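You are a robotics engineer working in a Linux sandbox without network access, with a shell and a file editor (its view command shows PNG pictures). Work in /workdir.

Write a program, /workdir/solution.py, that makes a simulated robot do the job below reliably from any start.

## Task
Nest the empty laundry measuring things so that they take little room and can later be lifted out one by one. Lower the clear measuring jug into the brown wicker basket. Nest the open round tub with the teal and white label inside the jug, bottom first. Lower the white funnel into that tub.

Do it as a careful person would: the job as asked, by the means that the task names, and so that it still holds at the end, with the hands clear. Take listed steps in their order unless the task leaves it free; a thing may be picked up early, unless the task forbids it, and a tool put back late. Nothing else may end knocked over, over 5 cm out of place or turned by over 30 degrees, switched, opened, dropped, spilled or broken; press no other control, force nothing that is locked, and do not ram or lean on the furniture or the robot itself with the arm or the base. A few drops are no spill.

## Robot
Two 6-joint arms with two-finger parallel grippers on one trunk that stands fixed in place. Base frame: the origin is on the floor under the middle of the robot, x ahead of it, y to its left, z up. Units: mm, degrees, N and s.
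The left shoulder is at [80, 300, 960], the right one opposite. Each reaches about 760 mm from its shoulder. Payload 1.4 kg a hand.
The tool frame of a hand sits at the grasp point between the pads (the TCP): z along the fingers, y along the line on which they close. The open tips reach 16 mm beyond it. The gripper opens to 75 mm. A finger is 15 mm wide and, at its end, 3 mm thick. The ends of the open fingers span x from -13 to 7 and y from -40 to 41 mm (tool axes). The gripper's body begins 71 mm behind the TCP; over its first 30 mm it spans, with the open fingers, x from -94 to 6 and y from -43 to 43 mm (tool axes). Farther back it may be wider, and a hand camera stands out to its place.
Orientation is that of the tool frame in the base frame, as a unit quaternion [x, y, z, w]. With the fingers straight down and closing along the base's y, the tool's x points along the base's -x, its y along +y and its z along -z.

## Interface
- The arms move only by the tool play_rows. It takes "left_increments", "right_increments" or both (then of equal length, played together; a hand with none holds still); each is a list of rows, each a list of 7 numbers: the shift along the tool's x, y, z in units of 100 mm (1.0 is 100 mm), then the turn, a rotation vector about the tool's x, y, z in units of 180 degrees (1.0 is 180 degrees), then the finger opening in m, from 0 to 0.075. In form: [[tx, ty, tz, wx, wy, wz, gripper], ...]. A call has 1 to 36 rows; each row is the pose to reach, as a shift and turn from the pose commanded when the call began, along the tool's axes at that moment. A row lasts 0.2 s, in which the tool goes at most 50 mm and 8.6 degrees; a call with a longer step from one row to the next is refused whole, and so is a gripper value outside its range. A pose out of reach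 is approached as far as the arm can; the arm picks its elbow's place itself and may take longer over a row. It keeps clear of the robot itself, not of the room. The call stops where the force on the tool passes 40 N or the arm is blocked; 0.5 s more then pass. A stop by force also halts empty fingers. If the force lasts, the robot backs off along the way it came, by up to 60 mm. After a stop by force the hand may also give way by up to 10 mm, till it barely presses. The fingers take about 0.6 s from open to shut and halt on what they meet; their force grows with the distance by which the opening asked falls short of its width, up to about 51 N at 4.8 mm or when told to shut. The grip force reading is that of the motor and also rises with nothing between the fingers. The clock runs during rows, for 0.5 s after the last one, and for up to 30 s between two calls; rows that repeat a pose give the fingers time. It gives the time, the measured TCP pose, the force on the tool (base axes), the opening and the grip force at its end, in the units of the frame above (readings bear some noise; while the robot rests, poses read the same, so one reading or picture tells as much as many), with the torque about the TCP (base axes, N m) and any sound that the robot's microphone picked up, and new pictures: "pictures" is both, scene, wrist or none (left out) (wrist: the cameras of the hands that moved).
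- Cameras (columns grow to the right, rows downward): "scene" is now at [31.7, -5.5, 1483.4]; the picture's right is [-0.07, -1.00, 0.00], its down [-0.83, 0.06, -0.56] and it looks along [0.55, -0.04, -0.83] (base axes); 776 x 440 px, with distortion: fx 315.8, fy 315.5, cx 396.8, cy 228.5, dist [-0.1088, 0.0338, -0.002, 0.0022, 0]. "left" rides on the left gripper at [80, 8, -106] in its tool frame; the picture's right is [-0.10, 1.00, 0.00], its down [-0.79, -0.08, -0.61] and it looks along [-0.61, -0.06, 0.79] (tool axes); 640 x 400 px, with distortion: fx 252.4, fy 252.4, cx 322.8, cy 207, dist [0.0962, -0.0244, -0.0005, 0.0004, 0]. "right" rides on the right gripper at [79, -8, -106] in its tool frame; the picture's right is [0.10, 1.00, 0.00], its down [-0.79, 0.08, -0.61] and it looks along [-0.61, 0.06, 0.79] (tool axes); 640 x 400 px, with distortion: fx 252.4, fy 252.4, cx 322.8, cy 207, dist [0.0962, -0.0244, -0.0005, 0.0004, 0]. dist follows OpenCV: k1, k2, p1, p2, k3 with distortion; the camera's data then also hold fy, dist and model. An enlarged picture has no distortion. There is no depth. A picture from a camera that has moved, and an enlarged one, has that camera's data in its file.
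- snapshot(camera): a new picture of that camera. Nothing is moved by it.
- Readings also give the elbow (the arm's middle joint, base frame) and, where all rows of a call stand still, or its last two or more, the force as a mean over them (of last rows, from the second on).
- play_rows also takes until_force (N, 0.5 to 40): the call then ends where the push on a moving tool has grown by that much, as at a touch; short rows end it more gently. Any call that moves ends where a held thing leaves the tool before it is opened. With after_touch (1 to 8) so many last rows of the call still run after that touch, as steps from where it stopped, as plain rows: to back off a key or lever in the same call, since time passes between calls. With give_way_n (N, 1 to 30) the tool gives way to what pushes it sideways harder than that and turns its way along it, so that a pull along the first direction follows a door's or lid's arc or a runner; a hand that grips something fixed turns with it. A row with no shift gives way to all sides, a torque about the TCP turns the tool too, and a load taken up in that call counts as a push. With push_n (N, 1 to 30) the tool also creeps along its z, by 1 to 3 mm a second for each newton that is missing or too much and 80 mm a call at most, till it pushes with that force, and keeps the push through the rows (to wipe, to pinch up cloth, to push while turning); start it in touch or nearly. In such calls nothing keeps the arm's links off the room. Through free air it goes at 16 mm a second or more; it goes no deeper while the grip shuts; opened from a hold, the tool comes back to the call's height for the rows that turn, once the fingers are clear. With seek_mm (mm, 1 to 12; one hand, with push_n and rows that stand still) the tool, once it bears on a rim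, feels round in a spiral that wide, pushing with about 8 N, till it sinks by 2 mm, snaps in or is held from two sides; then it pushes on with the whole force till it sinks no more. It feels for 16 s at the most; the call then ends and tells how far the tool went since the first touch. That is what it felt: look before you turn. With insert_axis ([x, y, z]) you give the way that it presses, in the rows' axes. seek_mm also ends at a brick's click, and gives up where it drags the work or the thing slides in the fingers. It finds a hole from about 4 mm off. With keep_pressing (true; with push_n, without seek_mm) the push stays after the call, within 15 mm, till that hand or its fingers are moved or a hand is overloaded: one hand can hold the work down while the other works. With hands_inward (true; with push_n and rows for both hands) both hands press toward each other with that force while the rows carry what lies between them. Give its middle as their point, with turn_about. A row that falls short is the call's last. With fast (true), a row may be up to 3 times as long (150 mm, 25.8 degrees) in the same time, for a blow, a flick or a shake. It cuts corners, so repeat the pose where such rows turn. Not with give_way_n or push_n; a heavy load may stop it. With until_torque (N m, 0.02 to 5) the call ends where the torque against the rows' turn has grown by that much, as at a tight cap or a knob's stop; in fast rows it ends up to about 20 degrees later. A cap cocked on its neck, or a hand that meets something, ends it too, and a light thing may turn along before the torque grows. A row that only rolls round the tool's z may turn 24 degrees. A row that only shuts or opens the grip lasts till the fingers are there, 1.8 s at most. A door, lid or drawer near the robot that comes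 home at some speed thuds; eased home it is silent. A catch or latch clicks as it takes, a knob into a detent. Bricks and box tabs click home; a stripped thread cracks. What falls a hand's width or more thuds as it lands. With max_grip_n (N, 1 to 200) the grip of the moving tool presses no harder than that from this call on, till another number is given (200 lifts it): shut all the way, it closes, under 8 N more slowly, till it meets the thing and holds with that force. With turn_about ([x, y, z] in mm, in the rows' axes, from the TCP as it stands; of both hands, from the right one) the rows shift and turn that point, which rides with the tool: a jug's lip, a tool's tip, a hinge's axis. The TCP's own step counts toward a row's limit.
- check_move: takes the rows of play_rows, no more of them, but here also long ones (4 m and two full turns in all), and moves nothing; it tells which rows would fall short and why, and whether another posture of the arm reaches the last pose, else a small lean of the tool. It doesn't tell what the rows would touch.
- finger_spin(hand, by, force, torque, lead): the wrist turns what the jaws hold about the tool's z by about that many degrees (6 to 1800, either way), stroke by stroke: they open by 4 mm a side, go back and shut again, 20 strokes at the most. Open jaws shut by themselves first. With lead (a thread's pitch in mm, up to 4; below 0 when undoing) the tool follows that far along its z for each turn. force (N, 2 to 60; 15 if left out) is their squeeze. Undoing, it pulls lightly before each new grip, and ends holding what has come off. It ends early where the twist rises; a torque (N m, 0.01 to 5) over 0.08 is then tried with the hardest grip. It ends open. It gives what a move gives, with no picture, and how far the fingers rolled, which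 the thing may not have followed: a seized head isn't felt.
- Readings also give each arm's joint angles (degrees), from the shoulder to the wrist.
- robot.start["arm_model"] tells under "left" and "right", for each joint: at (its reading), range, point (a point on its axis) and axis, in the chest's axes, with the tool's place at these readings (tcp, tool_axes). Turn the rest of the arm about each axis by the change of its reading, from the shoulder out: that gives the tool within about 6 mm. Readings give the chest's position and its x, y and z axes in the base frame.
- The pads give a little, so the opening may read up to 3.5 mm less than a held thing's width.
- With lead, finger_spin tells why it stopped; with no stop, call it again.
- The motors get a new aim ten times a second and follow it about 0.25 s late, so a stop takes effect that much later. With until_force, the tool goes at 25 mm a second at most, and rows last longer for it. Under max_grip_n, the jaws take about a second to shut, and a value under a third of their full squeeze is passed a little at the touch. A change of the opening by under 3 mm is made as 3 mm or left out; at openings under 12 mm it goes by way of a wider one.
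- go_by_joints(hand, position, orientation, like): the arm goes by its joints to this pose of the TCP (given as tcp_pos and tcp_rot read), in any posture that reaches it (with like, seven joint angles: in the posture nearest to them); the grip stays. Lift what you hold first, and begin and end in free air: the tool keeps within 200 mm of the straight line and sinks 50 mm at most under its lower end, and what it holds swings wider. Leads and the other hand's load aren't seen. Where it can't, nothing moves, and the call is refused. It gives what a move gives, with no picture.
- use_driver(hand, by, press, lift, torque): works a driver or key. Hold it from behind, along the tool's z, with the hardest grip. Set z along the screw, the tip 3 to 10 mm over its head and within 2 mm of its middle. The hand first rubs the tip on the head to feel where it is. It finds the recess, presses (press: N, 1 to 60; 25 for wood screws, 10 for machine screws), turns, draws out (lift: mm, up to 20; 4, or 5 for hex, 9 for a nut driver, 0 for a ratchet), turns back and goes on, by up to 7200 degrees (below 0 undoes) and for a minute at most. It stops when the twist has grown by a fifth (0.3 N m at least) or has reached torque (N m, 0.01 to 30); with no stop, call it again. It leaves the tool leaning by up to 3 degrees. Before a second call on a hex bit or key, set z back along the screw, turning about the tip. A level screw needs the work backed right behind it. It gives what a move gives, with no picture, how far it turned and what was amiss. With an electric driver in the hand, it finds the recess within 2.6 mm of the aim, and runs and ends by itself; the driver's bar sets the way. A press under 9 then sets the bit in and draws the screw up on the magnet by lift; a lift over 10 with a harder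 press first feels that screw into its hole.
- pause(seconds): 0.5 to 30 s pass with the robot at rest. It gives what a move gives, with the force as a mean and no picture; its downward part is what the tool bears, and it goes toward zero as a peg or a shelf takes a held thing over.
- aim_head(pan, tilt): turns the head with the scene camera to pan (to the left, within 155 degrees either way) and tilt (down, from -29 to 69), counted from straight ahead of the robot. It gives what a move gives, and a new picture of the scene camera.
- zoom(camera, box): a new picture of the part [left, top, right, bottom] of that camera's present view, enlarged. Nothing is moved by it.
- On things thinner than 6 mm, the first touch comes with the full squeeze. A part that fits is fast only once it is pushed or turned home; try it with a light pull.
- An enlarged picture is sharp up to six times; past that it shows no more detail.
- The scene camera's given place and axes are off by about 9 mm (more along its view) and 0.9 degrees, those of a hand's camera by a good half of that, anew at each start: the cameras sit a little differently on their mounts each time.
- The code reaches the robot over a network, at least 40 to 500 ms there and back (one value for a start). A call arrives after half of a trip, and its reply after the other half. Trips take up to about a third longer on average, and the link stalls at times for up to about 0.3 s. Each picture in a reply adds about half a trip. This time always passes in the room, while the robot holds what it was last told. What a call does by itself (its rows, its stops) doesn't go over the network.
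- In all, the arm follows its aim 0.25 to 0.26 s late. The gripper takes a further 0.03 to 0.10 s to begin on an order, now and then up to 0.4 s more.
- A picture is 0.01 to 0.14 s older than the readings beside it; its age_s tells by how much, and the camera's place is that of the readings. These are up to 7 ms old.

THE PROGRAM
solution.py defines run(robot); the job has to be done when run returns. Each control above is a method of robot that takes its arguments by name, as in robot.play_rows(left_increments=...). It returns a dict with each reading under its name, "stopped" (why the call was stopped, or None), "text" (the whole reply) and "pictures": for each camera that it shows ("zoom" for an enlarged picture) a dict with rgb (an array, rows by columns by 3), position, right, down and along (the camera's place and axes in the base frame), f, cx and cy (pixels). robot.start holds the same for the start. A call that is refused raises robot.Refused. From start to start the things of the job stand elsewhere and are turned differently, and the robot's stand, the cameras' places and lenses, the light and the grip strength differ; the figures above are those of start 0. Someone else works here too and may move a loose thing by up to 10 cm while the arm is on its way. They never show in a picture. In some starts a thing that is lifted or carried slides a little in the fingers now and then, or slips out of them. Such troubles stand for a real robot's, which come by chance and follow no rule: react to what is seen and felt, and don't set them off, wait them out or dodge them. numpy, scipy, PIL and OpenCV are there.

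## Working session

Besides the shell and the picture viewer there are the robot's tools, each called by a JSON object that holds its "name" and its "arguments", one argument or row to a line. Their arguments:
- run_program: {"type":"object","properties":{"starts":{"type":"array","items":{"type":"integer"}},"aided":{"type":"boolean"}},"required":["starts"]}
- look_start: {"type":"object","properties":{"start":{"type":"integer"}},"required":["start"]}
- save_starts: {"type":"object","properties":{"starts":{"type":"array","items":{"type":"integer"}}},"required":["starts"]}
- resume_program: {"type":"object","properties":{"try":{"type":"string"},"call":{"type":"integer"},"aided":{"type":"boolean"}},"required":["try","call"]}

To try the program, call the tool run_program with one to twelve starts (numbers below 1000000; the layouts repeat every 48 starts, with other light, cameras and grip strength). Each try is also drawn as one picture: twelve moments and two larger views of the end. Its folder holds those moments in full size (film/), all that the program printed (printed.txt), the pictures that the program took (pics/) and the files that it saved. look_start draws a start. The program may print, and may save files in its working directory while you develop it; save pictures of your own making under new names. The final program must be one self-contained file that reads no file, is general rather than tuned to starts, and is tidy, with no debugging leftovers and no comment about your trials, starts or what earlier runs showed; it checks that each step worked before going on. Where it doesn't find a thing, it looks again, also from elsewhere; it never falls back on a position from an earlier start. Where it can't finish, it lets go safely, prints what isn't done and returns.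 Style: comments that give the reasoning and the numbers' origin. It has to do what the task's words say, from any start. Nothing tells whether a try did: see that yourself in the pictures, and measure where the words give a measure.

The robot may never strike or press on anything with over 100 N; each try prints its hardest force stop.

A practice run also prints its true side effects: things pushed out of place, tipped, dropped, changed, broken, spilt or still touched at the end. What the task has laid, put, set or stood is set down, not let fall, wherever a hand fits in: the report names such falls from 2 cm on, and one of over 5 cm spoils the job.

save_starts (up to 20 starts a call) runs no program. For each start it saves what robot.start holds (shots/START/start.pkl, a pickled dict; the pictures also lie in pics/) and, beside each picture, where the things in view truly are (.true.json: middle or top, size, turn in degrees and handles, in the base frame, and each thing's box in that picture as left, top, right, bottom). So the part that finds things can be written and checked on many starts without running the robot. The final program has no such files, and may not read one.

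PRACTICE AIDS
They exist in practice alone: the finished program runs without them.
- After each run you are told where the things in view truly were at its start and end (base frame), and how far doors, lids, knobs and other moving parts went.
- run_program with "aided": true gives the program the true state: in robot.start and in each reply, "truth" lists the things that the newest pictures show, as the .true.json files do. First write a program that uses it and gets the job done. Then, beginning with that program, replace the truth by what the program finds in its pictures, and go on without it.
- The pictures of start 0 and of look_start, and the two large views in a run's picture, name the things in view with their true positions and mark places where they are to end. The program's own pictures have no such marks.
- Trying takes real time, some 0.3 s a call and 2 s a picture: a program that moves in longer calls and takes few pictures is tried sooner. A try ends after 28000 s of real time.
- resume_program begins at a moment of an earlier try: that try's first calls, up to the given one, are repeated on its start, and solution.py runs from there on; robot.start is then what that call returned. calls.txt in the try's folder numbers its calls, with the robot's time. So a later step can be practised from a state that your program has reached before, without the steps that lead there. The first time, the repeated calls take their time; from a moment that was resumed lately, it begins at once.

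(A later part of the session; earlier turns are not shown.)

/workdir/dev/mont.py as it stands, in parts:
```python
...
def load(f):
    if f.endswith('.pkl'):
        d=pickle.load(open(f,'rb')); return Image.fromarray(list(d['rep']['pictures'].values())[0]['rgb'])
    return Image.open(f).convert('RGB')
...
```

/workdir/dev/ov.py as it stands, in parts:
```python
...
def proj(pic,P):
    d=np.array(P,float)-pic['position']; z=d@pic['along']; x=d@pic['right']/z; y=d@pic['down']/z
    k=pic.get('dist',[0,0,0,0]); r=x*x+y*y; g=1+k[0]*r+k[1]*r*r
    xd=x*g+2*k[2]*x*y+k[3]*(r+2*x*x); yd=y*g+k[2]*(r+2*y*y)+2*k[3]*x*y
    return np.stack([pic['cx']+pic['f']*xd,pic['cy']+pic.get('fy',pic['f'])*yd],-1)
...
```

{"name": "run_program", "arguments": {
  "starts": [1,2,3,4,5,6,7,9,11,13,18,25],
  "aided": true
}}

```text
start 1: the program ran to its end; ended at 25 s after 25 calls; force stops 0; side effects: none; picture: runs/009_start1/film.png
truly, at the start (base frame, mm): measuring jug middle [496.0, -316.0, 822.0], turned -84.0 degrees; wicker basket middle [500.0, 50.0, 815.0], turned -90.0 degrees; empty stain powder tub middle [572.0, 372.0, 813.0], turned 179.0 degrees; funnel middle [518.0, -516.0, 792.0], turned 79.0 degrees; top left built-in cupboard drawer middle [559.0, 363.0, 556.0], slid to 0.0 (shut 0.0, open 353.0)
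truly, at the end (base frame, mm): measuring jug middle [496.0, -316.0, 822.0], turned -84.0 degrees; wicker basket middle [500.0, 50.0, 815.0], turned -90.0 degrees; empty stain powder tub middle [572.0, 372.0, 813.0], turned 179.0 degrees; funnel middle [518.0, -516.0, 792.0], turned 79.0 degrees; top left built-in cupboard drawer middle [559.0, 363.0, 556.0], slid to 0.0 (shut 0.0, open 353.0)
truly, parts that move: top left built-in cupboard drawer slides from 0 (shut) to 353 (open) mm: 0 at the start, 0 to 0 on the way, 0 at the end; top right built-in cupboard drawer slides from 0 (shut) to 353 (open) mm: 0 at the start, 0 to 0 on the way, 0 at the end
left go [397. 300. 975.] err [ 0.7 -0.3 -5.7] [ 0.3  0.6 -0.3] F [1.2, 0.4, -3.0] None
left go [196. 363. 960.] err [2.4 1.6 3.2] [ 0.1 -0.9  0.4] F [3.6, -1.2, 2.4] None
right go [ 296. -568.  979.] err [-0.1  1.  -6.2] [ 0.3  0.7 -0.2] F [-2.0, 3.5, -3.2] None
right go [ 196. -363.  960.] err [ 1.1 -1.7  6. ] [-0.4 -1.4  0.2] F [-0.8, 0.7, 0.2] None
right go [ 444. -360.  980.] err [-4.8 -1.7 -4.6] [-0.2  0.9 -0.8] F [-6.2, 1.6, -3.9] None
right go [ 494. -360.  940.] err [ 2.7 -0.8  6.9] [-0.4 -1.   0.2] F [-4.5, -0.2, 0.9] None
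right go [ 434. -360.  980.] err [ 3.9  1.7 -6.8] [0.5 0.4 0.1] F [6.3, 0.8, 0.3] None
right go [ 473. -495.  935.] err [-1.3  2.2  3.4] [ 0.  -0.4  0.9] F [-2.0, 1.4, -0.4] None
right go [ 518. -516.  880.] err [ 0.9 -0.9  4.3] [-0.3 -0.3  0.1] F [-4.5, 2.6, 1.2] None
right go [ 464. -490.  980.] err [ -0.9  -0.7 -15.1] [ 0.7  1.7 -0.3] F [1.4, -0.6, -3.0] None
left go [515. 416. 960.] err [-5.8 -1.2  1.2] [-0.4  0.3  0.1] F [-3.3, -0.3, -0.5] None
left go [565. 423. 920.] err [ 4.1 -0.8  6.2] [ 0.4 -0.8 -0.3] F [-3.4, 0.3, 1.4] None
left go [505. 414. 980.] err [  3.3  -2.3 -10.2] [-0.4  0.7 -0.1] F [-1.3, -1.0, -1.5] None

start 2: the program ran to its end; ended at 27 s after 25 calls; force stops 0; side effects: none; picture: runs/009_start2/film.png
truly, at the start (base frame, mm): measuring jug middle [463.0, -282.0, 822.0], turned 162.0 degrees; wicker basket middle [432.0, 13.0, 815.0], turned -83.0 degrees; empty stain powder tub middle [441.0, 421.0, 813.0], turned 178.0 degrees; funnel middle [473.0, -542.0, 792.0], turned 6.0 degrees; top left built-in cupboard drawer middle [509.0, 363.0, 556.0], slid to 0.0 (shut 0.0, open 353.0)
truly, at the end (base frame, mm): measuring jug middle [463.0, -282.0, 822.0], turned 162.0 degrees; wicker basket middle [432.0, 13.0, 815.0], turned -83.0 degrees; empty stain powder tub middle [441.0, 421.0, 813.0], turned 178.0 degrees; funnel middle [473.0, -542.0, 792.0], turned 6.0 degrees; top left built-in cupboard drawer middle [509.0, 363.0, 556.0], slid to 0.0 (shut 0.0, open 353.0); grey trousers middle [544.0, -893.0, 764.0], its own corners (two of the hem, then the upper outer ends) [[322.0, -1160.0, 752.0], [518.0, -1322.0, 756.0], [754.0, -952.0, 756.0], [882.0, -676.0, 757.0]], the middle of its top edge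 [834.0, -845.0, 752.0], 54% lying open
truly, parts that move: top left built-in cupboard drawer slides from 0 (shut) to 353 (open) mm: 0 at the start, 0 to 0 on the way, 0 at the end; top right built-in cupboard drawer slides from 0 (shut) to 353 (open) mm: 0 at the start, 0 to 0 on the way, 0 at the end
left go [398. 300. 975.] err [ 0.4  0.  -3. ] [ 0.1  0.5 -0.2] F [-1.3, -1.8, -1.1] None
left go [196. 363. 960.] err [1.9 0.  2.9] [ 0.4 -0.6  0.1] F [3.1, -0.1, 2.5] None
right go [ 307. -300.  974.] err [-0.5  0.1 -2.2] [0.2 0.5 0.3] F [-0.9, 0.4, -2.7] None
right go [ 196. -363.  960.] err [ 3.9 -0.2  3.3] [-0.5 -0.8 -0.4] F [2.2, 0.2, 1.5] None
right go [ 429. -347.  980.] err [-8.8 -0.1 -4.2] [ 0.2  0.9 -0.5] F [-5.3, 0.9, -1.6] None
right go [ 479. -346.  940.] err [5.8 1.9 7.3] [-0.1 -1.   0.4] F [-2.1, -0.9, 1.4] None
right go [ 419. -348.  980.] err [ 3.   0.1 -6.4] [0.3 0.5 0.3] F [4.0, -1.0, -0.5] None
right go [ 430. -517.  935.] err [-6.1  3.5  1.2] [0.  0.  0.5] F [-4.1, 1.7, -1.6] None
right go [ 473. -542.  880.] err [ 2.6 -2.6  6.1] [-0.2 -0.5 -0. ] F [-3.6, 2.0, 1.4] None
right go [ 421. -512.  980.] err [ -0.1  -0.3 -12.1] [ 0.5  0.7 -0.4] F [-2.1, -0.4, -4.3] None
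left go [378. 454. 960.] err [-6.5 -0.9 -3.2] [-0.6  0.5  0.3] F [-3.9, -3.4, -1.6] None
left go [426. 470. 920.] err [4.4 2.2 5.9] [ 0.5 -0.8 -0.2] F [-2.2, -0.4, 1.8] None
left go [368. 451. 980.] err [ -1.   -1.6 -10. ] [-0.6  0.8  0.3] F [3.5, 0.8, -1.8] None

start 3: the program ran to its end; ended at 27 s after 25 calls; force stops 0; side effects: none; picture: runs/009_start3/film.png
truly, at the start (base frame, mm): measuring jug middle [597.0, -131.0, 822.0], turned 92.0 degrees; wicker basket middle [550.0, 200.0, 815.0], turned -90.0 degrees; empty stain powder tub middle [454.0, 466.0, 813.0], turned -92.0 degrees; funnel middle [488.0, -382.0, 792.0], turned 29.0 degrees
truly, at the end (base frame, mm): measuring jug middle [597.0, -131.0, 822.0], turned 92.0 degrees; wicker basket middle [550.0, 200.0, 815.0], turned -90.0 degrees; empty stain powder tub middle [454.0, 466.0, 813.0], turned -92.0 degrees; funnel middle [488.0, -382.0, 792.0], turned 29.0 degrees
truly, parts that move: top left built-in cupboard drawer slides from 0 (shut) to 353 (open) mm: 0 at the start, 0 to 0 on the way, 0 at the end
left go [394. 301. 982.] err [ 0.2  0.6 -4.8] [ 0.1  0.9 -0.1] F [6.6, -1.3, 1.1] None
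left go [196. 363. 960.] err [4.1 0.8 1.6] [ 0.5 -1.1  0.2] F [2.1, 1.7, 2.6] None
right go [ 398. -301.  974.] err [ 1.8 -1.9 -0.5] [0.1 0.1 0. ] F [-0.1, 1.4, -1.2] None
right go [ 196. -363.  960.] err [ 0.5 -2.   3.6] [-0.4 -0.   0.2] F [2.9, 1.0, 1.8] None
right go [ 566. -216.  980.] err [-2.   0.3  2.4] [ 0.6 -0.6 -0.9] F [-8.9, -1.3, -2.9] None
right go [ 614. -203.  940.] err [-0.5  0.3  3.7] [-0.2  0.2  0.1] F [-8.6, -2.2, -1.7] None
right go [ 556. -219.  980.] err [  5.7   5.3 -10.9] [-0.   0.3  0.4] F [3.2, 0.9, 0.3] None
right go [ 439. -373.  935.] err [-2.6 -4.8  0.3] [0.2 0.8 0.5] F [6.2, -0.4, 2.0] None
right go [ 488. -382.  880.] err [-0.9 -3.3  8.3] [-0.4 -1.1 -0. ] F [0.0, -0.4, 2.9] None
right go [ 429. -371.  980.] err [ -0.5   0.7 -10.6] [0.3 1.1 0.1] F [0.5, 0.0, -3.0] None
left go [388. 494. 960.] err [-4.4 -4.2 -2. ] [-0.5  0.8 -0. ] F [2.0, -0.3, 1.0] None
left go [434. 513. 920.] err [1.4 4.4 5.4] [ 0.5 -0.5  0.1] F [0.2, 0.6, 2.4] None
left go [379. 490. 980.] err [ 2.  -3.5 -9.2] [-0.9  0.4 -0.1] F [-3.8, -2.4, -4.1] None

start 4: the program ran to its end; ended at 26 s after 25 calls; force stops 0; side effects: none; picture: runs/009_start4/film.png
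truly, at the start (base frame, mm): measuring jug middle [512.0, -282.0, 822.0], turned -4.0 degrees; wicker basket middle [550.0, 0.0, 815.0], turned -90.0 degrees; empty stain powder tub middle [616.0, 273.0, 813.0], turned -106.0 degrees; funnel middle [455.0, -475.0, 792.0], turned -90.0 degrees; top left built-in cupboard drawer middle [609.0, 313.0, 556.0], slid to 0.0 (shut 0.0, open 353.0)
truly, at the end (base frame, mm): measuring jug middle [512.0, -282.0, 822.0], turned -4.0 degrees; wicker basket middle [550.0, 0.0, 815.0], turned -90.0 degrees; empty stain powder tub middle [616.0, 273.0, 813.0], turned -106.0 degrees; funnel middle [455.0, -475.0, 792.0], turned -90.0 degrees; top left built-in cupboard drawer middle [609.0, 313.0, 556.0], slid to 0.0 (shut 0.0, open 353.0)
truly, parts that move: top left built-in cupboard drawer slides from 0 (shut) to 353 (open) mm: 0 at the start, 0 to 0 on the way, 0 at the end
left go [398. 299. 976.] err [ 0.1 -0.6 -2.7] [ 0.   0.6 -0.3] F [1.0, -0.6, -2.4] None
left go [196. 363. 960.] err [ 2.4 -2.6  1.3] [ 0.4 -0.7  0.2] F [3.5, 1.2, 3.1] None
right go [ 398. -298.  976.] err [ 0.9  0.7 -1.4] [-0.2 -0.1  0.3] F [-0.8, -0.6, -1.1] None
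right go [ 196. -363.  960.] err [ 1.5 -1.3  1.4] [-0.6 -0.2 -0.5] F [3.0, 0.5, 1.1] None
right go [ 450. -342.  980.] err [-6.7 -0.9 -2.2] [ 0.6  0.4 -0.9] F [-6.7, 0.2, -2.4] None
right go [ 500. -340.  940.] err [3.3 1.6 8.2] [-0.4 -0.7  0.9] F [-4.6, -0.6, 0.4] None
right go [ 440. -343.  980.] err [ 4.4  2.8 -5.2] [ 0.5 -0.  -0. ] F [5.6, -0.4, 1.5] None
right go [ 409. -455.  935.] err [-2.5  0.8  7.8] [-0.3  0.1  0.9] F [0.1, 0.7, 1.9] None
right go [ 455. -475.  880.] err [ 0.5 -1.2 -2.9] [ 0.2 -0.1 -0.2] F [-0.1, -1.0, 1.7] None
right go [ 400. -451.  980.] err [ -1.7  -0.4 -11.1] [ 0.3  0.9 -0.4] F [2.2, -1.0, -1.6] None
left go [569. 326. 960.] err [-2.6  2.6  1.6] [-0.5 -0.6  0.6] F [-9.4, -0.6, -3.0] None
left go [618. 324. 920.] err [-0.2  1.1  4.3] [ 0.2  0.2 -0.2] F [-7.2, -0.5, 0.3] None
left go [559. 327. 980.] err [  1.1  -1.4 -11.5] [-0.2  0.6 -0.3] F [-5.2, -1.8, -3.8] None

start 5: the program ran to its end; ended at 22 s after 25 calls; force stops 0; side effects: none; picture: runs/009_start5/film.png
truly, at the start (base frame, mm): measuring jug middle [453.0, -284.0, 822.0], turned -90.0 degrees; wicker basket middle [500.0, 0.0, 815.0], turned -90.0 degrees; empty stain powder tub middle [526.0, 416.0, 813.0], turned -85.0 degrees; funnel middle [430.0, -568.0, 792.0], turned -150.0 degrees; top left built-in cupboard drawer middle [559.0, 313.0, 556.0], slid to 0.0 (shut 0.0, open 353.0)
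truly, at the end (base frame, mm): measuring jug middle [453.0, -284.0, 822.0], turned -90.0 degrees; wicker basket middle [500.0, 0.0, 815.0], turned -90.0 degrees; empty stain powder tub middle [526.0, 416.0, 813.0], turned -85.0 degrees; funnel middle [430.0, -568.0, 792.0], turned -150.0 degrees; top left built-in cupboard drawer middle [559.0, 313.0, 556.0], slid to 0.0 (shut 0.0, open 353.0)
truly, parts that move: top left built-in cupboard drawer slides from 0 (shut) to 353 (open) mm: 0 at the start, 0 to 0 on the way, 0 at the end
left go [397. 300. 975.] err [ 1.9 -0.3 -1.8] [ 0.2  0.4 -0.1] F [7.5, -0.5, 2.6] None
left go [196. 363. 960.] err [ 3.5  2.3 -1.1] [ 0.1 -0.6  0.2] F [3.1, 0.0, 1.7] None
right go [ 303. -300.  974.] err [-0.8 -0.5 -2.6] [-0.   0.5  0.2] F [-1.8, 1.3, -3.7] None
right go [ 196. -363.  960.] err [ 4.9 -0.   3. ] [-0.3 -1.2 -0.7] F [4.3, 0.6, 2.4] None
right go [ 408. -332.  980.] err [-9.3  0.2 -6.1] [ 0.4  1.1 -0.6] F [-6.6, -0.7, -3.7] None
right go [ 458. -328.  940.] err [ 8.5  0.1 10.9] [-0.4 -0.8  0.7] F [-0.9, -1.1, 0.7] None
right go [ 398. -333.  980.] err [ 0.7  0.9 -5.4] [ 0.4 -0.3  0.1] F [5.6, -0.4, 2.3] None
right go [ 390. -539.  935.] err [-5.7  5.1  0.2] [0.  0.9 0.9] F [-3.7, 3.9, -2.9] None
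right go [ 430. -568.  880.] err [ 4.1 -1.5  5.5] [-0.4 -0.6  0. ] F [0.7, -1.4, 3.7] None
right go [ 381. -533.  980.] err [ -0.7  -1.4 -11.2] [ 0.8  0.7 -0.7] F [-3.5, 3.5, -4.4] None
left go [465. 453. 960.] err [-6.9 -2.5 -3.2] [-0.5  0.6  0.6] F [-6.6, -1.7, -2.0] None
left go [514. 465. 920.] err [4.5 0.  9.8] [ 0.7 -1.  -0.7] F [-1.7, 0.0, 2.7] None
left go [455. 451. 980.] err [-0.1 -2.9 -9.3] [-0.6  1.2 -0.3] F [4.3, 1.0, -0.9] None

start 6: the program ran to its end; ended at 36 s after 25 calls; force stops 0; side effects: none; picture: runs/009_start6/film.png
truly, at the start (base frame, mm): measuring jug middle [437.0, -197.0, 822.0], turned -74.0 degrees; wicker basket middle [450.0, 100.0, 815.0], turned -90.0 degrees; empty stain powder tub middle [474.0, 394.0, 813.0], turned -109.0 degrees; funnel middle [491.0, -407.0, 792.0], turned -105.0 degrees; top left built-in cupboard drawer middle [509.0, 413.0, 556.0], slid to 0.0 (shut 0.0, open 353.0)
truly, at the end (base frame, mm): measuring jug middle [437.0, -197.0, 822.0], turned -74.0 degrees; wicker basket middle [450.0, 100.0, 815.0], turned -90.0 degrees; empty stain powder tub middle [474.0, 394.0, 813.0], turned -109.0 degrees; funnel middle [491.0, -407.0, 792.0], turned -105.0 degrees; top left built-in cupboard drawer middle [509.0, 413.0, 556.0], slid to 0.0 (shut 0.0, open 353.0)
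truly, parts that move: top left built-in cupboard drawer slides from 0 (shut) to 353 (open) mm: 0 at the start, 0 to 0 on the way, 0 at the end
left go [397. 302. 976.] err [ 1.6 -0.4 -2.9] [ 0.1  0.1 -0.2] F [0.1, 0.4, 0.0] None
left go [196. 363. 960.] err [0.5 2.1 3.4] [ 0.1 -0.6  0.3] F [3.1, 0.8, 2.6] None
right go [ 398. -301.  974.] err [ 1.2  0.2 -2.6] [ 0.  -0.1 -0.1] F [5.2, -1.0, 1.3] None
right go [ 196. -363.  960.] err [-1.  -0.6  4.8] [-0.4 -0.3 -0.2] F [3.8, 1.6, 2.6] None
right go [ 403. -254.  980.] err [-3.5 -3.4 -4.1] [ 0.3  1.1 -0.2] F [-5.6, -1.4, -3.2] None
right go [ 451. -239.  940.] err [5.2 1.8 7.6] [ 0.  -1.   0.4] F [-1.6, -1.5, 1.8] None
right go [ 393. -257.  980.] err [ 3.4  4.  -4.8] [ 0.2 -0.3  0. ] F [3.5, 1.6, 2.0] None
right go [ 442. -395.  935.] err [-6.6  4.2 -0.4] [0.3 1.  0.7] F [-4.1, 2.4, -2.0] None
right go [ 491. -407.  880.] err [ 2.8 -3.7  7.4] [-0.5 -0.8 -0.1] F [-2.8, 1.7, 1.7] None
right go [ 433. -393.  980.] err [ -1.1  -1.1 -10.9] [ 0.3  1.1 -0.5] F [-0.3, 0.5, -4.0] None
left go [414. 433. 960.] err [-5.5 -2.6 -4.9] [-0.3  0.9  0.4] F [-4.0, -1.7, -1.3] None
left go [463. 444. 920.] err [4.4 2.2 8.1] [ 0.4 -0.8 -0.3] F [3.5, 1.9, 2.3] None
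left go [404. 430. 980.] err [ 0.  -0.8 -9.4] [-0.7  1.1  0.1] F [-2.3, -1.8, -4.2] None

start 7: the program ran to its end; ended at 27 s after 25 calls; force stops 0; side effects: none; picture: runs/009_start7/film.png
truly, at the start (base frame, mm): measuring jug middle [581.0, -282.0, 822.0], turned -163.0 degrees; wicker basket middle [505.0, 11.0, 815.0], turned 89.0 degrees; empty stain powder tub middle [538.0, 385.0, 813.0], turned 9.0 degrees; funnel middle [551.0, -573.0, 792.0], turned -70.0 degrees; top left built-in cupboard drawer middle [609.0, 313.0, 556.0], slid to 0.0 (shut 0.0, open 353.0)
truly, at the end (base frame, mm): measuring jug middle [581.0, -282.0, 822.0], turned -163.0 degrees; wicker basket middle [505.0, 11.0, 815.0], turned 89.0 degrees; empty stain powder tub middle [538.0, 385.0, 813.0], turned 9.0 degrees; funnel middle [551.0, -573.0, 792.0], turned -70.0 degrees; top left built-in cupboard drawer middle [609.0, 313.0, 556.0], slid to 0.0 (shut 0.0, open 353.0)
truly, parts that move: top left built-in cupboard drawer slides from 0 (shut) to 353 (open) mm: 0 at the start, 0 to 0 on the way, 0 at the end; top right built-in cupboard drawer slides from 0 (shut) to 353 (open) mm: 0 at the start, 0 to 0 on the way, 0 at the end
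left go [400. 298. 975.] err [ 3.  -0.6  0.2] [-0.3 -0.1 -0.2] F [1.0, -0.3, -0.2] None
left go [196. 363. 960.] err [-0.4  2.  -0.2] [ 0.5 -0.1  0.1] F [1.8, 0.1, 2.0] None
right go [ 397. -299.  974.] err [ 0.2  0.3 -2.2] [-0.4  0.6  0.1] F [-0.3, 0.0, -2.6] None
right go [ 196. -363.  960.] err [ 1.4 -1.7  1.2] [-0.4 -0.8 -0.1] F [2.3, -0.3, 2.7] None
right go [ 548. -339.  980.] err [-5.  -1.5  0.2] [ 0.4 -0.  -0.6] F [-9.0, 1.0, -2.9] None
right go [ 598. -337.  940.] err [4.2 0.3 6.6] [-0.1 -0.6  0.2] F [0.7, -1.2, 2.6] None
right go [ 538. -339.  980.] err [  3.6   2.1 -10.3] [0.4 0.6 0. ] F [7.1, 0.0, 1.2] None
right go [ 507. -549.  935.] err [-3.4  2.   4.5] [-0.2 -0.1  0.5] F [-10.1, 5.4, -1.9] None
right go [ 551. -573.  880.] err [ 0.7 -1.8  5.3] [ 0.1 -0.  -0.1] F [-1.0, 0.4, 0.7] None
right go [ 499. -544.  980.] err [ -0.6  -0.9 -16.4] [ 0.3  0.9 -0.2] F [0.5, -0.3, -3.0] None
left go [480. 426. 960.] err [-5.6 -0.9  1.4] [-0.1 -0.1  0.7] F [-7.8, -2.1, -2.8] None
left go [529. 435. 920.] err [4.  1.8 6.1] [ 0.3 -0.5 -0.6] F [-6.9, -1.1, 0.2] None
left go [470. 425. 980.] err [ 1.7 -2.4 -6.5] [-0.3  0.3 -0.3] F [-2.2, -1.9, -2.1] None

start 9: the program ran to its end; ended at 33 s after 25 calls; force stops 0; side effects: none; picture: runs/009_start9/film.png
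truly, at the start (base frame, mm): measuring jug middle [519.0, -274.0, 822.0], turned -172.0 degrees; wicker basket middle [550.0, 0.0, 815.0], turned -90.0 degrees; empty stain powder tub middle [548.0, 260.0, 813.0], turned 77.0 degrees; funnel middle [589.0, -483.0, 792.0], turned 68.0 degrees; top left built-in cupboard drawer middle [609.0, 313.0, 556.0], slid to 0.0 (shut 0.0, open 353.0)
truly, at the end (base frame, mm): measuring jug middle [519.0, -274.0, 822.0], turned -172.0 degrees; wicker basket middle [550.0, 0.0, 815.0], turned -90.0 degrees; empty stain powder tub middle [548.0, 260.0, 813.0], turned 77.0 degrees; funnel middle [589.0, -483.0, 792.0], turned 68.0 degrees; top left built-in cupboard drawer middle [609.0, 313.0, 556.0], slid to 0.0 (shut 0.0, open 353.0)
truly, parts that move: top left built-in cupboard drawer slides from 0 (shut) to 353 (open) mm: 0 at the start, 0 to 0 on the way, 0 at the end
left go [398. 303. 975.] err [ 2.4  0.2 -2.4] [ 0.2 -0.3  0.3] F [2.9, -0.2, -0.3] None
left go [196. 363. 960.] err [1.9 2.3 3.1] [ 0.2 -0.2 -0.1] F [1.5, 0.0, 2.2] None
right go [ 284. -576.  979.] err [-0.4  1.2 -7.1] [0.3 0.9 0. ] F [-3.5, 3.0, -3.6] None
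right go [ 196. -363.  960.] err [ 3.4 -1.2  6. ] [-0.3 -1.6  0.1] F [2.4, -2.2, 2.5] None
right go [ 487. -334.  980.] err [-4.9 -3.5 -4.2] [-0.1  1.1 -0.7] F [-6.6, 1.5, -3.3] None
right go [ 537. -331.  940.] err [7.  0.6 6.9] [-0.5 -0.8  0.3] F [3.8, -0.6, 2.7] None
right go [ 477. -334.  980.] err [ 0.2  4.4 -7.5] [0.3 0.1 0.1] F [3.2, 0.9, -0.9] None
right go [ 542. -467.  935.] err [-5.1  1.9  4.6] [-0.1 -0.2  0.8] F [-8.1, 3.4, -3.3] None
right go [ 589. -483.  880.] err [ 0.3 -1.9  0.3] [ 0.   0.2 -0. ] F [-0.3, -0.5, 0.7] None
right go [ 532. -463.  980.] err [  0.9  -1.  -13.5] [ 0.1  0.8 -0.4] F [5.2, -2.5, 0.1] None
left go [502. 315. 960.] err [-10.5  -0.9   0.6] [-0.3  0.7  0.4] F [-6.2, 0.0, -2.4] None
left go [552. 311. 920.] err [5.8 1.1 4.4] [ 0.2 -0.4 -0.3] F [-3.4, -0.6, 0.7] None
left go [492. 316. 980.] err [ 5.1 -3.9 -5.9] [-0.4 -0.2 -0.2] F [-0.9, -1.2, -1.9] None

start 11: the program ran to its end; ended at 21 s after 25 calls; force stops 0; side effects: none; picture: runs/009_start11/film.png
truly, at the start (base frame, mm): measuring jug middle [433.0, -188.0, 822.0], turned 63.0 degrees; wicker basket middle [500.0, 150.0, 815.0], turned -90.0 degrees; empty stain powder tub middle [414.0, 546.0, 813.0], turned 139.0 degrees; funnel middle [550.0, -391.0, 792.0], turned 72.0 degrees; top left built-in cupboard drawer middle [559.0, 463.0, 556.0], slid to 0.0 (shut 0.0, open 353.0)
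truly, at the end (base frame, mm): measuring jug middle [433.0, -188.0, 822.0], turned 63.0 degrees; wicker basket middle [500.0, 150.0, 815.0], turned -90.0 degrees; empty stain powder tub middle [414.0, 546.0, 813.0], turned 139.0 degrees; funnel middle [550.0, -391.0, 792.0], turned 72.0 degrees
truly, parts that move: top left built-in cupboard drawer slides from 0 (shut) to 353 (open) mm: 0 at the start, 0 to 0 on the way, 0 at the end
left go [397. 300. 975.] err [-0.5 -0.3 -2.4] [0.1 0.2 0.1] F [0.6, -0.6, -1.6] None
left go [196. 363. 960.] err [3.8 2.9 3. ] [ 0.3 -0.6  0.2] F [3.7, -1.3, 1.3] None
right go [ 306. -298.  974.] err [-0.4 -0.2 -2.6] [0.3 0.3 0. ] F [-2.4, -0.3, -3.7] None
right go [ 196. -363.  960.] err [ 3.4 -1.9  4.1] [-0.8 -0.5 -0.4] F [3.2, 0.2, 3.3] None
right go [ 393. -271.  980.] err [-5.1  0.5 -2.7] [ 0.1  0.9 -0.4] F [-4.9, -0.8, -2.4] None
right go [ 442. -258.  940.] err [3.  1.1 7.5] [-0.  -1.   0.5] F [-2.1, -1.0, 0.8] None
right go [ 384. -274.  980.] err [ 0.   1.  -8.6] [0.3 0.7 0. ] F [0.5, 1.5, -1.9] None
right go [ 501. -382.  935.] err [-0.   1.4  8.2] [-0.1 -0.8  0.6] F [-8.2, 1.5, -2.6] None
right go [ 550. -391.  880.] err [ 2.  -1.2  2.4] [ 0.1 -0.  -0.1] F [-0.5, 1.3, 2.2] None
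right go [ 491. -380.  980.] err [ -1.3  -0.5 -10.8] [ 0.2  0.9 -0.3] F [-1.1, 0.3, -2.0] None
left go [344. 559. 960.] err [-6.3 -7.1 -3.2] [-0.4  0.8 -0.6] F [-4.9, -5.1, -2.7] None
left go [385. 588. 920.] err [2. 5. 7.] [ 0.7 -0.6  0.3] F [1.2, 2.0, 2.2] None
left go [336. 554. 980.] err [  3.9  -2.6 -10.7] [-1.   0.3  0.2] F [1.4, 0.2, -2.0] None

start 13: the program ran to its end; ended at 25 s after 25 calls; force stops 0; side effects: none; picture: runs/009_start13/film.png
truly, at the start (base frame, mm): measuring jug middle [590.0, -210.0, 822.0], turned -82.0 degrees; wicker basket middle [550.0, 100.0, 815.0], turned -90.0 degrees; empty stain powder tub middle [616.0, 514.0, 813.0], turned -162.0 degrees; funnel middle [450.0, -460.0, 792.0], turned 55.0 degrees; top left built-in cupboard drawer middle [609.0, 413.0, 556.0], slid to 0.0 (shut 0.0, open 353.0)
truly, at the end (base frame, mm): measuring jug middle [590.0, -210.0, 822.0], turned -82.0 degrees; wicker basket middle [550.0, 100.0, 815.0], turned -90.0 degrees; empty stain powder tub middle [616.0, 514.0, 813.0], turned -162.0 degrees; funnel middle [450.0, -460.0, 792.0], turned 55.0 degrees; top left built-in cupboard drawer middle [609.0, 413.0, 556.0], slid to 0.0 (shut 0.0, open 353.0)
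truly, parts that move: top left built-in cupboard drawer slides from 0 (shut) to 353 (open) mm: 0 at the start, 0 to 0 on the way, 0 at the end
left go [398. 300. 975.] err [ 0.6 -0.5 -3.2] [ 0.3  0.6 -0.2] F [3.8, -1.1, 0.0] None
left go [196. 363. 960.] err [1.7 0.5 1.7] [ 0.2 -1.  -0.1] F [2.6, -0.2, 2.2] None
right go [ 394. -301.  975.] err [-0.1 -0.6 -3.8] [0.2 0.6 0. ] F [3.7, -0.4, 0.1] None
right go [ 196. -363.  960.] err [ 4.  -0.7  4. ] [-0.7 -0.9 -0.4] F [3.9, 0.7, 2.3] None
right go [ 550. -263.  980.] err [-7.7 -0.2 -1.4] [ 0.4  0.7 -0.4] F [-2.3, -0.7, -1.5] None
right go [ 599. -253.  940.] err [3.6 1.8 6.7] [-0.1 -1.1  0.5] F [-3.6, -1.6, 0.8] None
right go [ 541. -265.  980.] err [ 4.3  6.  -8.7] [0.3 0.4 0.4] F [7.4, 1.0, 1.5] None
right go [ 404. -441.  935.] err [-4.  -2.4 -0.7] [ 0.1  0.5 -0. ] F [6.3, -2.4, 1.4] None
right go [ 450. -460.  880.] err [-0.1 -3.4  7.8] [-0.5 -0.6 -0. ] F [-1.4, -0.8, 2.8] None
right go [ 394. -437.  980.] err [-1.2  1.  -9.7] [0.4 0.7 0. ] F [-0.6, -0.5, -2.8] None
left go [551. 544. 960.] err [-1.6 -0.   0.1] [ 0.1 -0.4  0.2] F [-10.5, -6.4, -4.7] None
left go [598. 562. 920.] err [-2.8  3.4  3.7] [0.1 0.1 0.1] F [-10.1, -4.9, -1.3] None
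left go [542. 540. 980.] err [  5.3  -0.7 -10.3] [-0.6  0.2  0. ] F [7.0, 3.6, 2.7] None

start 18: the program ran to its end; ended at 23 s after 25 calls; force stops 0; side effects: none; picture: runs/009_start18/film.png
truly, at the start (base frame, mm): measuring jug middle [590.0, -187.0, 822.0], turned -17.0 degrees; wicker basket middle [635.0, 130.0, 815.0], turned -93.0 degrees; empty stain powder tub middle [577.0, 437.0, 813.0], turned 173.0 degrees; funnel middle [569.0, -471.0, 792.0], turned -54.0 degrees
truly, at the end (base frame, mm): measuring jug middle [590.0, -187.0, 822.0], turned -17.0 degrees; wicker basket middle [635.0, 130.0, 815.0], turned -93.0 degrees; empty stain powder tub middle [575.0, 376.0, 813.0], turned 176.0 degrees; funnel middle [569.0, -471.0, 792.0], turned -54.0 degrees
truly, parts that move: top left built-in cupboard drawer slides from 0 (shut) to 353 (open) mm: 0 at the start, 0 to 0 on the way, 0 at the end
left go [398. 300. 975.] err [ 2.1  0.3 -2.1] [ 0.4  0.1 -0.3] F [1.0, -2.1, -0.6] None
left go [196. 363. 960.] err [-0.2 -0.4  3.5] [-0.1 -0.1  0.2] F [2.1, -1.1, 0.8] None
right go [ 399. -299.  974.] err [ 0.8  0.3 -2.1] [-0.1  0.1  0.2] F [0.7, -0.3, -1.0] None
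right go [ 196. -363.  960.] err [ 1.5 -1.5  2. ] [-0.6 -0.5 -0.1] F [2.7, 0.7, 0.9] None
right go [ 540. -251.  980.] err [-3.  -0.9  0.9] [ 0.6 -0.  -0.7] F [-8.6, -0.5, -3.7] None
right go [ 589. -240.  940.] err [0.2 1.1 5.1] [-0.1 -0.3  0.3] F [-5.9, 0.2, -0.4] None
right go [ 530. -253.  980.] err [ 3.8  2.9 -8.2] [0.1 0.4 0.5] F [6.9, 1.6, 2.2] None
right go [ 522. -455.  935.] err [-6.3  0.3  2.7] [0.3 0.1 0.4] F [-7.7, 3.2, -1.9] None
right go [ 569. -471.  880.] err [ 1.2 -2.7  5.1] [-0.2 -0.3 -0.3] F [-4.2, 0.9, 0.8] None
right go [ 512. -452.  980.] err [  1.4  -0.1 -14.1] [ 0.2  1.2 -0.1] F [2.9, -1.3, -1.8] None
left go [516. 473. 960.] err [-3.3  0.7 -0.4] [-0.   0.1  0.7] F [-1.9, -1.2, 1.7] None
left go [564. 486. 920.] err [ 0.2 -0.5  3.5] [-0.   0.  -0.7] F [-7.1, -2.2, 0.1] None
left go [506. 471. 980.] err [ 5.2 -2.3 -9. ] [-0.3 -0.1 -0.1] F [-2.4, -0.8, -1.3] None

start 25: the program ran to its end; ended at 24 s after 25 calls; force stops 0; side effects: none; picture: runs/009_start25/film.png
truly, at the start (base frame, mm): measuring jug middle [359.0, -227.0, 822.0], turned -88.0 degrees; wicker basket middle [433.0, 123.0, 815.0], turned 96.0 degrees; empty stain powder tub middle [522.0, 404.0, 813.0], turned -1.0 degrees; funnel middle [503.0, -483.0, 792.0], turned 104.0 degrees; top left built-in cupboard drawer middle [509.0, 413.0, 556.0], slid to 0.0 (shut 0.0, open 353.0)
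truly, at the end (base frame, mm): measuring jug middle [359.0, -227.0, 822.0], turned -88.0 degrees; wicker basket middle [433.0, 123.0, 815.0], turned 96.0 degrees; empty stain powder tub middle [522.0, 404.0, 813.0], turned -1.0 degrees; funnel middle [503.0, -483.0, 792.0], turned 104.0 degrees; top left built-in cupboard drawer middle [509.0, 413.0, 556.0], slid to 0.0 (shut 0.0, open 353.0); grey trousers middle [544.0, -843.0, 764.0], its own corners (two of the hem, then the upper outer ends) [[322.0, -1110.0, 752.0], [518.0, -1272.0, 756.0], [754.0, -902.0, 756.0], [882.0, -626.0, 757.0]], the middle of its top edge [834.0, -795.0, 752.0], 54% lying open
truly, parts that move: top left built-in cupboard drawer slides from 0 (shut) to 353 (open) mm: 0 at the start, 0 to 0 on the way, 0 at the end; top right built-in cupboard drawer slides from 0 (shut) to 353 (open) mm: 0 at the start, 0 to 0 on the way, 0 at the end
left go [397. 301. 975.] err [ 0.5  0.6 -2.7] [ 0.1  0.1 -0.1] F [6.1, -0.3, 2.4] None
left go [196. 363. 960.] err [-0.   1.3  3.2] [ 0.3 -0.3  0.3] F [2.7, 0.1, 0.6] None
right go [ 495. -300.  964.] err [ 1.5 -0.2 -3.8] [-0.3  0.3  0.2] F [4.2, 0.7, 1.0] None
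right go [ 196. -363.  960.] err [ 1.3 -1.8  2.4] [-0.6 -0.6 -0.7] F [2.4, 0.3, 1.4] None
right go [ 327. -283.  980.] err [-4.9  0.2 -2.8] [ 0.5  0.9 -0.2] F [0.2, -1.5, 0.4] None
right go [ 375. -269.  940.] err [4.  0.7 6.2] [ 0.  -1.   0.7] F [-2.6, -0.9, -0.2] None
right go [ 318. -286.  980.] err [-1.   1.9 -4.7] [ 0.1  0.5 -0.2] F [1.9, 0.9, -0.7] None
right go [ 457. -464.  935.] err [-1.1  5.3  0.9] [ 0.  -0.   0.5] F [-6.3, 2.6, -1.7] None
right go [ 503. -483.  880.] err [ 4.5 -2.7  6.2] [-0.3 -0.6  0. ] F [-2.6, 1.1, 1.3] None
right go [ 448. -460.  980.] err [ -0.4   0.3 -11.4] [ 0.5  1.1 -0.1] F [2.7, -0.1, -0.7] None
left go [462. 443. 960.] err [-4.8 -2.   0. ] [-0.3  0.5  0.6] F [-7.9, -2.8, -3.6] None
left go [511. 454. 920.] err [4.5 1.3 4.7] [ 0.7 -0.7 -0.5] F [3.5, 2.1, 1.9] None
left go [452. 441. 980.] err [  1.4  -1.8 -10.2] [-0.7  0.5 -0. ] F [3.0, 0.1, -0.9] None
```

```bash
cd /workdir
cat > dev/p1_vision.py <<'E'
# ---------------------------------------------------------------- pictures

UP = np.array([0.0, 0.0, 1.0])


def level(degrees):
    """The level unit vector(s) at this bearing."""
    a = np.radians(degrees)
    return np.stack([np.cos(a), np.sin(a), np.zeros_like(a)], -1)


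def bearing(v):
    return np.degrees(np.arctan2(v[..., 1], v[..., 0]))


def wrap(degrees):
    return (degrees + 180) % 360 - 180


def turn(vector):
    """The rotation matrix of a rotation vector in degrees."""
    return Rotation.from_rotvec(vector, degrees=True).as_matrix()


class Pose:
    """A place and a turn. A thing's own frame has its origin under its axis, z up the
    axis and x toward its handle or tab."""

    def __init__(self, p, R=None):
        self.p = np.array(p, float)
        self.R = np.eye(3) if R is None else np.array(R, float)

    def __call__(self, points):
        return np.asarray(points) @ self.R.T + self.p

    def __mul__(self, other):
        return Pose(self(other.p), self.R @ other.R)

    def inverse(self):
        return Pose(-self.p @ self.R, self.R.T)

    def shifted(self, shift):
        return Pose(self.p + shift, self.R)

    def turned(self, vector, about):
        R = turn(vector)
        return Pose(about + R @ (self.p - about), R @ self.R)

    @property
    def tilt(self):
        return np.degrees(np.arccos(np.clip(self.R[2, 2], -1, 1)))

    @property
    def yaw(self):
        return bearing(self.R[:, 0])


class Picture:
    """A camera's picture, with the camera's geometry and the picture's edges."""

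    def __init__(self, data):
        self.eye = np.array(data["position"], float)
        self.axes = np.array([data["right"], data["down"], data["along"]], float)
        self.focal = np.array([data["f"], data.get("fy", data["f"])])
        self.centre = np.array([data["cx"], data["cy"]])
        self.dist = data.get("dist", np.zeros(5))
        self.rgb = data["rgb"].astype(np.float32)
        self.height, self.width = self.rgb.shape[:2]
        # Logarithms make contrast independent of the light; the two colour differences
        # ignore shadows and carry the jug's faint green.
        r, g, b = np.log(self.rgb + 8).transpose(2, 0, 1)
        self.layers = [(r + g + b) / 3, r - g, g - b]
        self.fields = {}

    def project(self, points):
        v = (points - self.eye) @ self.axes.T
        depth = np.maximum(v[..., 2], 1.0)
        x, y = v[..., 0] / depth, v[..., 1] / depth
        k1, k2, p1, p2 = self.dist[:4]
        rr = np.minimum(x * x + y * y, 3.0)  # the lens model folds back far outside the picture
        gain = 1 + k1 * rr + k2 * rr * rr
        bent = [x * gain + 2 * p1 * x * y + p2 * (rr + 2 * x * x),
                y * gain + 2 * p2 * x * y + p1 * (rr + 2 * y * y)]
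        return np.stack(bent, -1) * self.focal + self.centre

    def scale(self, point):
        """Pixels to a millimetre at this point."""
        return self.focal[0] / max((point - self.eye) @ self.axes[2], 1.0)

    def holds(self, pixels):
        return ((pixels > 1) & (pixels < [self.width - 2, self.height - 2])).all(-1)

    def sample(self, image, pixels):
        at = np.rint(pixels).astype(int)
        return image[at[..., 1].clip(0, self.height - 1), at[..., 0].clip(0, self.width - 1)]

    def edges(self, blur):
        """Each pixel's edge normal as a complex number of twice its angle, so that steps and
        lines of either sign count alike. Its size nears 1 once the contrast is well over
        the grain: the faint jug then weighs as much as a tile joint."""
        blur = 2 ** (np.round(2 * np.log2(max(blur, 1.0))) / 2)
        if blur not in self.fields:
            doubled, energy = 0, 0
            for layer in self.layers:
                soft = cv2.GaussianBlur(layer, (0, 0), blur)
                slope = cv2.Sobel(soft, -1, 1, 0) + 1j * cv2.Sobel(soft, -1, 0, 1)
                slope /= np.percentile(np.abs(slope[::3, ::3]), 20) + 1e-4
                doubled, energy = doubled + slope ** 2, energy + np.abs(slope) ** 2
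            self.fields[blur] = doubled / (energy + GRAIN), np.sqrt(energy)
        return self.fields[blur]


GRAIN = 60.0


# ---------------------------------------------------------------- outlines
# An outline is an array of short strokes [stroke, end, xyz] in the thing's own frame, as
# seen from an eye given in that frame.

def strokes(path, spacing=4.0):
    path = np.asarray(path, float)
    run = np.r_[0, np.cumsum(np.linalg.norm(np.diff(path, axis=0), axis=1))]
    at = np.linspace(0, run[-1], max(2, int(run[-1] / spacing) + 1))
    points = np.stack([np.interp(at, run, path[:, k]) for k in range(3)], -1)
    return np.stack([points[:-1], points[1:]], 1)


def arc(radius, z, start=0.0, end=360.0, spacing=4.0):
    return strokes(radius * level(np.linspace(start, end, 90)) + z * UP, spacing)


def facing(eye, low, high):
    """The bearings between which a cone through two (radius, z) circles faces the eye."""
    slope = (high[0] - low[0]) / (high[1] - low[1])
    cosine = (low[0] + slope * (eye[2] - low[1])) / max(np.hypot(*eye[:2]), 1e-6)
    half = np.degrees(np.arccos(np.clip(cosine, -1, 1)))
    return bearing(eye) - half, bearing(eye) + half


def flanks(eye, low, high, spacing=4.0):
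    """The two straight sides of such a cone's silhouette."""
    return np.concatenate([strokes([r * level(a) + z * UP for r, z in (low, high)], spacing)
                           for a in facing(eye, low, high)])


def match(picture, outline, poses, blur):
    """How well the outline lies along the picture's edges at each pose: 0 by chance, 1 at best."""
    field = picture.edges(blur * picture.scale(poses[len(poses) // 2].p))[0]
    scores = []
    for pose in poses:
        ends = picture.project(pose(outline(pose.inverse()(picture.eye))))
        scores.append(agreement(picture, field, ends))
    return np.array(scores)


def agreement(picture, field, ends):
    middle, way = ends.mean(-2), (ends[..., 1, :] - ends[..., 0, :]) @ [1, 1j]
    along = -(picture.sample(field, middle) * np.conj(way / (np.abs(way) + 1e-9)) ** 2).real
    shown = picture.holds(middle)
    return (along * shown).sum(-1) / np.maximum(shown.sum(-1), 0.6 * shown.shape[-1])


def sweep(picture, outline, pose, shifts, blur):
    """The match of one outline at many shifts that are too small to change its look."""
    field = picture.edges(blur * picture.scale(pose.p))[0]
    ends = pose(outline(pose.inverse()(picture.eye)))
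    return agreement(picture, field, picture.project(ends + shifts[:, None, None]))


def fit(picture, outline, prior, about, spread, start=None, reach=4.0):
    """Pull an outline onto the picture's edges. spread is how far the prior may be off:
    x, y, z in mm, then turns round these axes through the point `about`, in degrees.
    Returns the pose and its match."""
    spread = np.maximum(np.array(spread, float), 1e-3)
    start = start or prior
    pivot = prior.inverse()(about)
    x = np.r_[start(pivot) - about, Rotation.from_matrix(start.R @ prior.R.T).as_rotvec(degrees=True)]

    def posed(x):
        return prior.turned(x[3:], about).shifted(x[:3])

    scale = picture.scale(about)
    taps = np.linspace(-2.5, 2.5, 21)
    for width in np.geomspace(reach * scale, max(0.6 * scale, 1.0), 12):
        field, strength = picture.edges(min(width / 2.5, 0.8 * scale))
        own = outline(posed(x).inverse()(picture.eye))
        ends = picture.project(posed(x)(own))
        middle, way = ends.mean(1), (ends[:, 1] - ends[:, 0]) @ [1, 1j]
        way /= np.abs(way) + 1e-9
        normal = np.stack([-way.imag, way.real], -1)
        # Each stroke looks to both sides for edges that run its way, and is drawn to their
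        # mean; one that finds none, being hidden or faint, pulls only weakly.
        across = middle[:, None] + (taps * width)[:, None] * normal[:, None]
        along = -(picture.sample(field, across) * np.conj(way[:, None]) ** 2).real
        crest = picture.sample(strength, across)
        vote = along.clip(0) ** 4 * crest / (crest.max(1, keepdims=True) + 1e-9) * np.exp(-taps ** 2 / 2)
        total = vote.sum(1)
        offset = vote @ (taps * width) / (total + 1e-9)
        weight = total / (total + 1.0) * picture.holds(middle) / width ** 2
        slopes = np.stack([((picture.project(posed(x + step)(own.mean(1))) - picture.project(posed(x)(own.mean(1))))
                            * normal).sum(-1) * 10 for step in 0.1 * np.eye(6)], -1)
        weight *= 0.5  # neighbouring strokes err together
        x = x + np.linalg.solve((slopes.T * weight) @ slopes + np.diag(spread ** -2),
                                (slopes.T * weight) @ offset * 1.3 - x / spread ** 2)
    return posed(x), match(picture, outline, [posed(x)], 0.7)[0]
E
cat > dev/vt.py <<'E'
import sys,glob,pickle,numpy as np,cv2
from scipy.spatial.transform import Rotation
for f in sorted(glob.glob('/workdir/dev/p[12]_*.py')): exec(open(f).read())
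def ld(f):
    d=pickle.load(open(f,'rb')); return d,Picture(list(d['rep']['pictures'].values())[0])
NAME={'jug':'measuring jug','tub':'empty stain powder tub','funnel':'funnel','basket':'wicker basket'}
def truepose(d,n):
    t=d['truth'][NAME[n]]; c=np.array(t['centre']); c[2]=t['foot_top_z'][0]
    return Pose(c-{'jug':15,'funnel':7.5}.get(n,0)*level(t['yaw']),turn(t['yaw']*UP))
def draw(pic,items,S=1,gamma=1,crop=None):
    im=cv2.resize((255*(pic.rgb/255)**gamma).astype(np.uint8),None,fx=S,fy=S,interpolation=cv2.INTER_CUBIC)
    for outline,pose,col in items:
        e=pic.project(pose(outline(pose.inverse()(pic.eye)))).mean(1)*S+(S-1)/2
        for u,v in e:
            if abs(u)<5000 and abs(v)<5000: cv2.circle(im,(int(u*16),int(v*16)),14,col,-1,cv2.LINE_AA,4)
    if crop is not None:
        u,v=(pic.project(crop[0])*S).astype(int); h=int(crop[1]*pic.scale(crop[0])*S)
        im=cv2.getRectSubPix(im,(2*h,2*h),(float(u),float(v)))
    return im
def sheet(ims,cols,w,h=None,out='/tmp/m.png'):
    ims=[cv2.resize(i,(w,h or int(w*i.shape[0]/i.shape[1])),interpolation=cv2.INTER_AREA) for i in ims]
    H=max(i.shape[0] for i in ims); W=np.zeros((H*((len(ims)+cols-1)//cols),w*cols,3),np.uint8)
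    for k,i in enumerate(ims): W[H*(k//cols):H*(k//cols)+i.shape[0],w*(k%cols):w*(k%cols+1)]=i
    cv2.imwrite(out,W[...,::-1])
def grid(r,s):
    g=np.arange(-r,r+.1,s); return np.stack(np.meshgrid(g,g,[0.]),-1).reshape(-1,3)
E
cat > dev/t1.py <<'E'
from vt import *
def jug(eye,lo=(52,0),hi=(60,145)): return np.concatenate([arc(*hi,-150,150),flanks(eye,lo,hi),arc(*lo,*facing(eye,lo,hi))])
def tub(eye,lo=(45,0),hi=(52,125)): return np.concatenate([arc(*hi),flanks(eye,lo,hi),arc(*lo,*facing(eye,lo,hi))])
def fun(eye): return np.concatenate([arc(37.5,2,*facing(eye,(37,4),(9,52)),spacing=3),flanks(eye,(36,5),(9,52),3),flanks(eye,(9,52),(5.5,85),2),arc(5.5,85,spacing=2)])
ims=[]
for n,o in (('jug',jug),('tub',tub),('funnel',fun)):
  for s in (1,2,4):
    d,pic=ld(glob.glob(f'/workdir/runs/009_start{s}/*z_{n}.pkl')[0]); P=truepose(d,n); g=grid(30,2)
    sc=sweep(pic,o,P,g,1.2); Q,m=fit(pic,o,P,P.p+60*UP,[30,30,10,.7,.7,0],P.shifted(g[sc.argmax()]))
    print(n,s,sc.max().round(2),(Q.p-P.p).round(1),round(m,2))
    ims.append(draw(pic,[(o,Q,(255,0,0))],2,.8,(Q.p+(70 if n!='funnel' else 35)*UP,115 if n=='jug' else 85 if n=='tub' else 60)))
sheet(ims,3,520)
E
cd dev; python3 t1.py
```

```text
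jug 1 0.61 [21.1 -7.9  3.7] 0.64
jug 2 0.58 [13.9 -7.7 -2.1] 0.51
jug 4 0.6 [  0.1  -8.7 -16.7] 0.68
tub 1 0.63 [ 7.8  3.9 11.6] 0.68
tub 2 0.57 [ 5.9 -4.4 -1.8] 0.71
tub 4 0.71 [-4.3  4.8 -7.1] 0.77
funnel 1 0.66 [ 22.3 -16.9  -1.8] 0.69
funnel 2 0.45 [ 2.6  6.7 17.2] 0.38
funnel 4 0.76 [-25.3  11.7  13.9] 0.74
```

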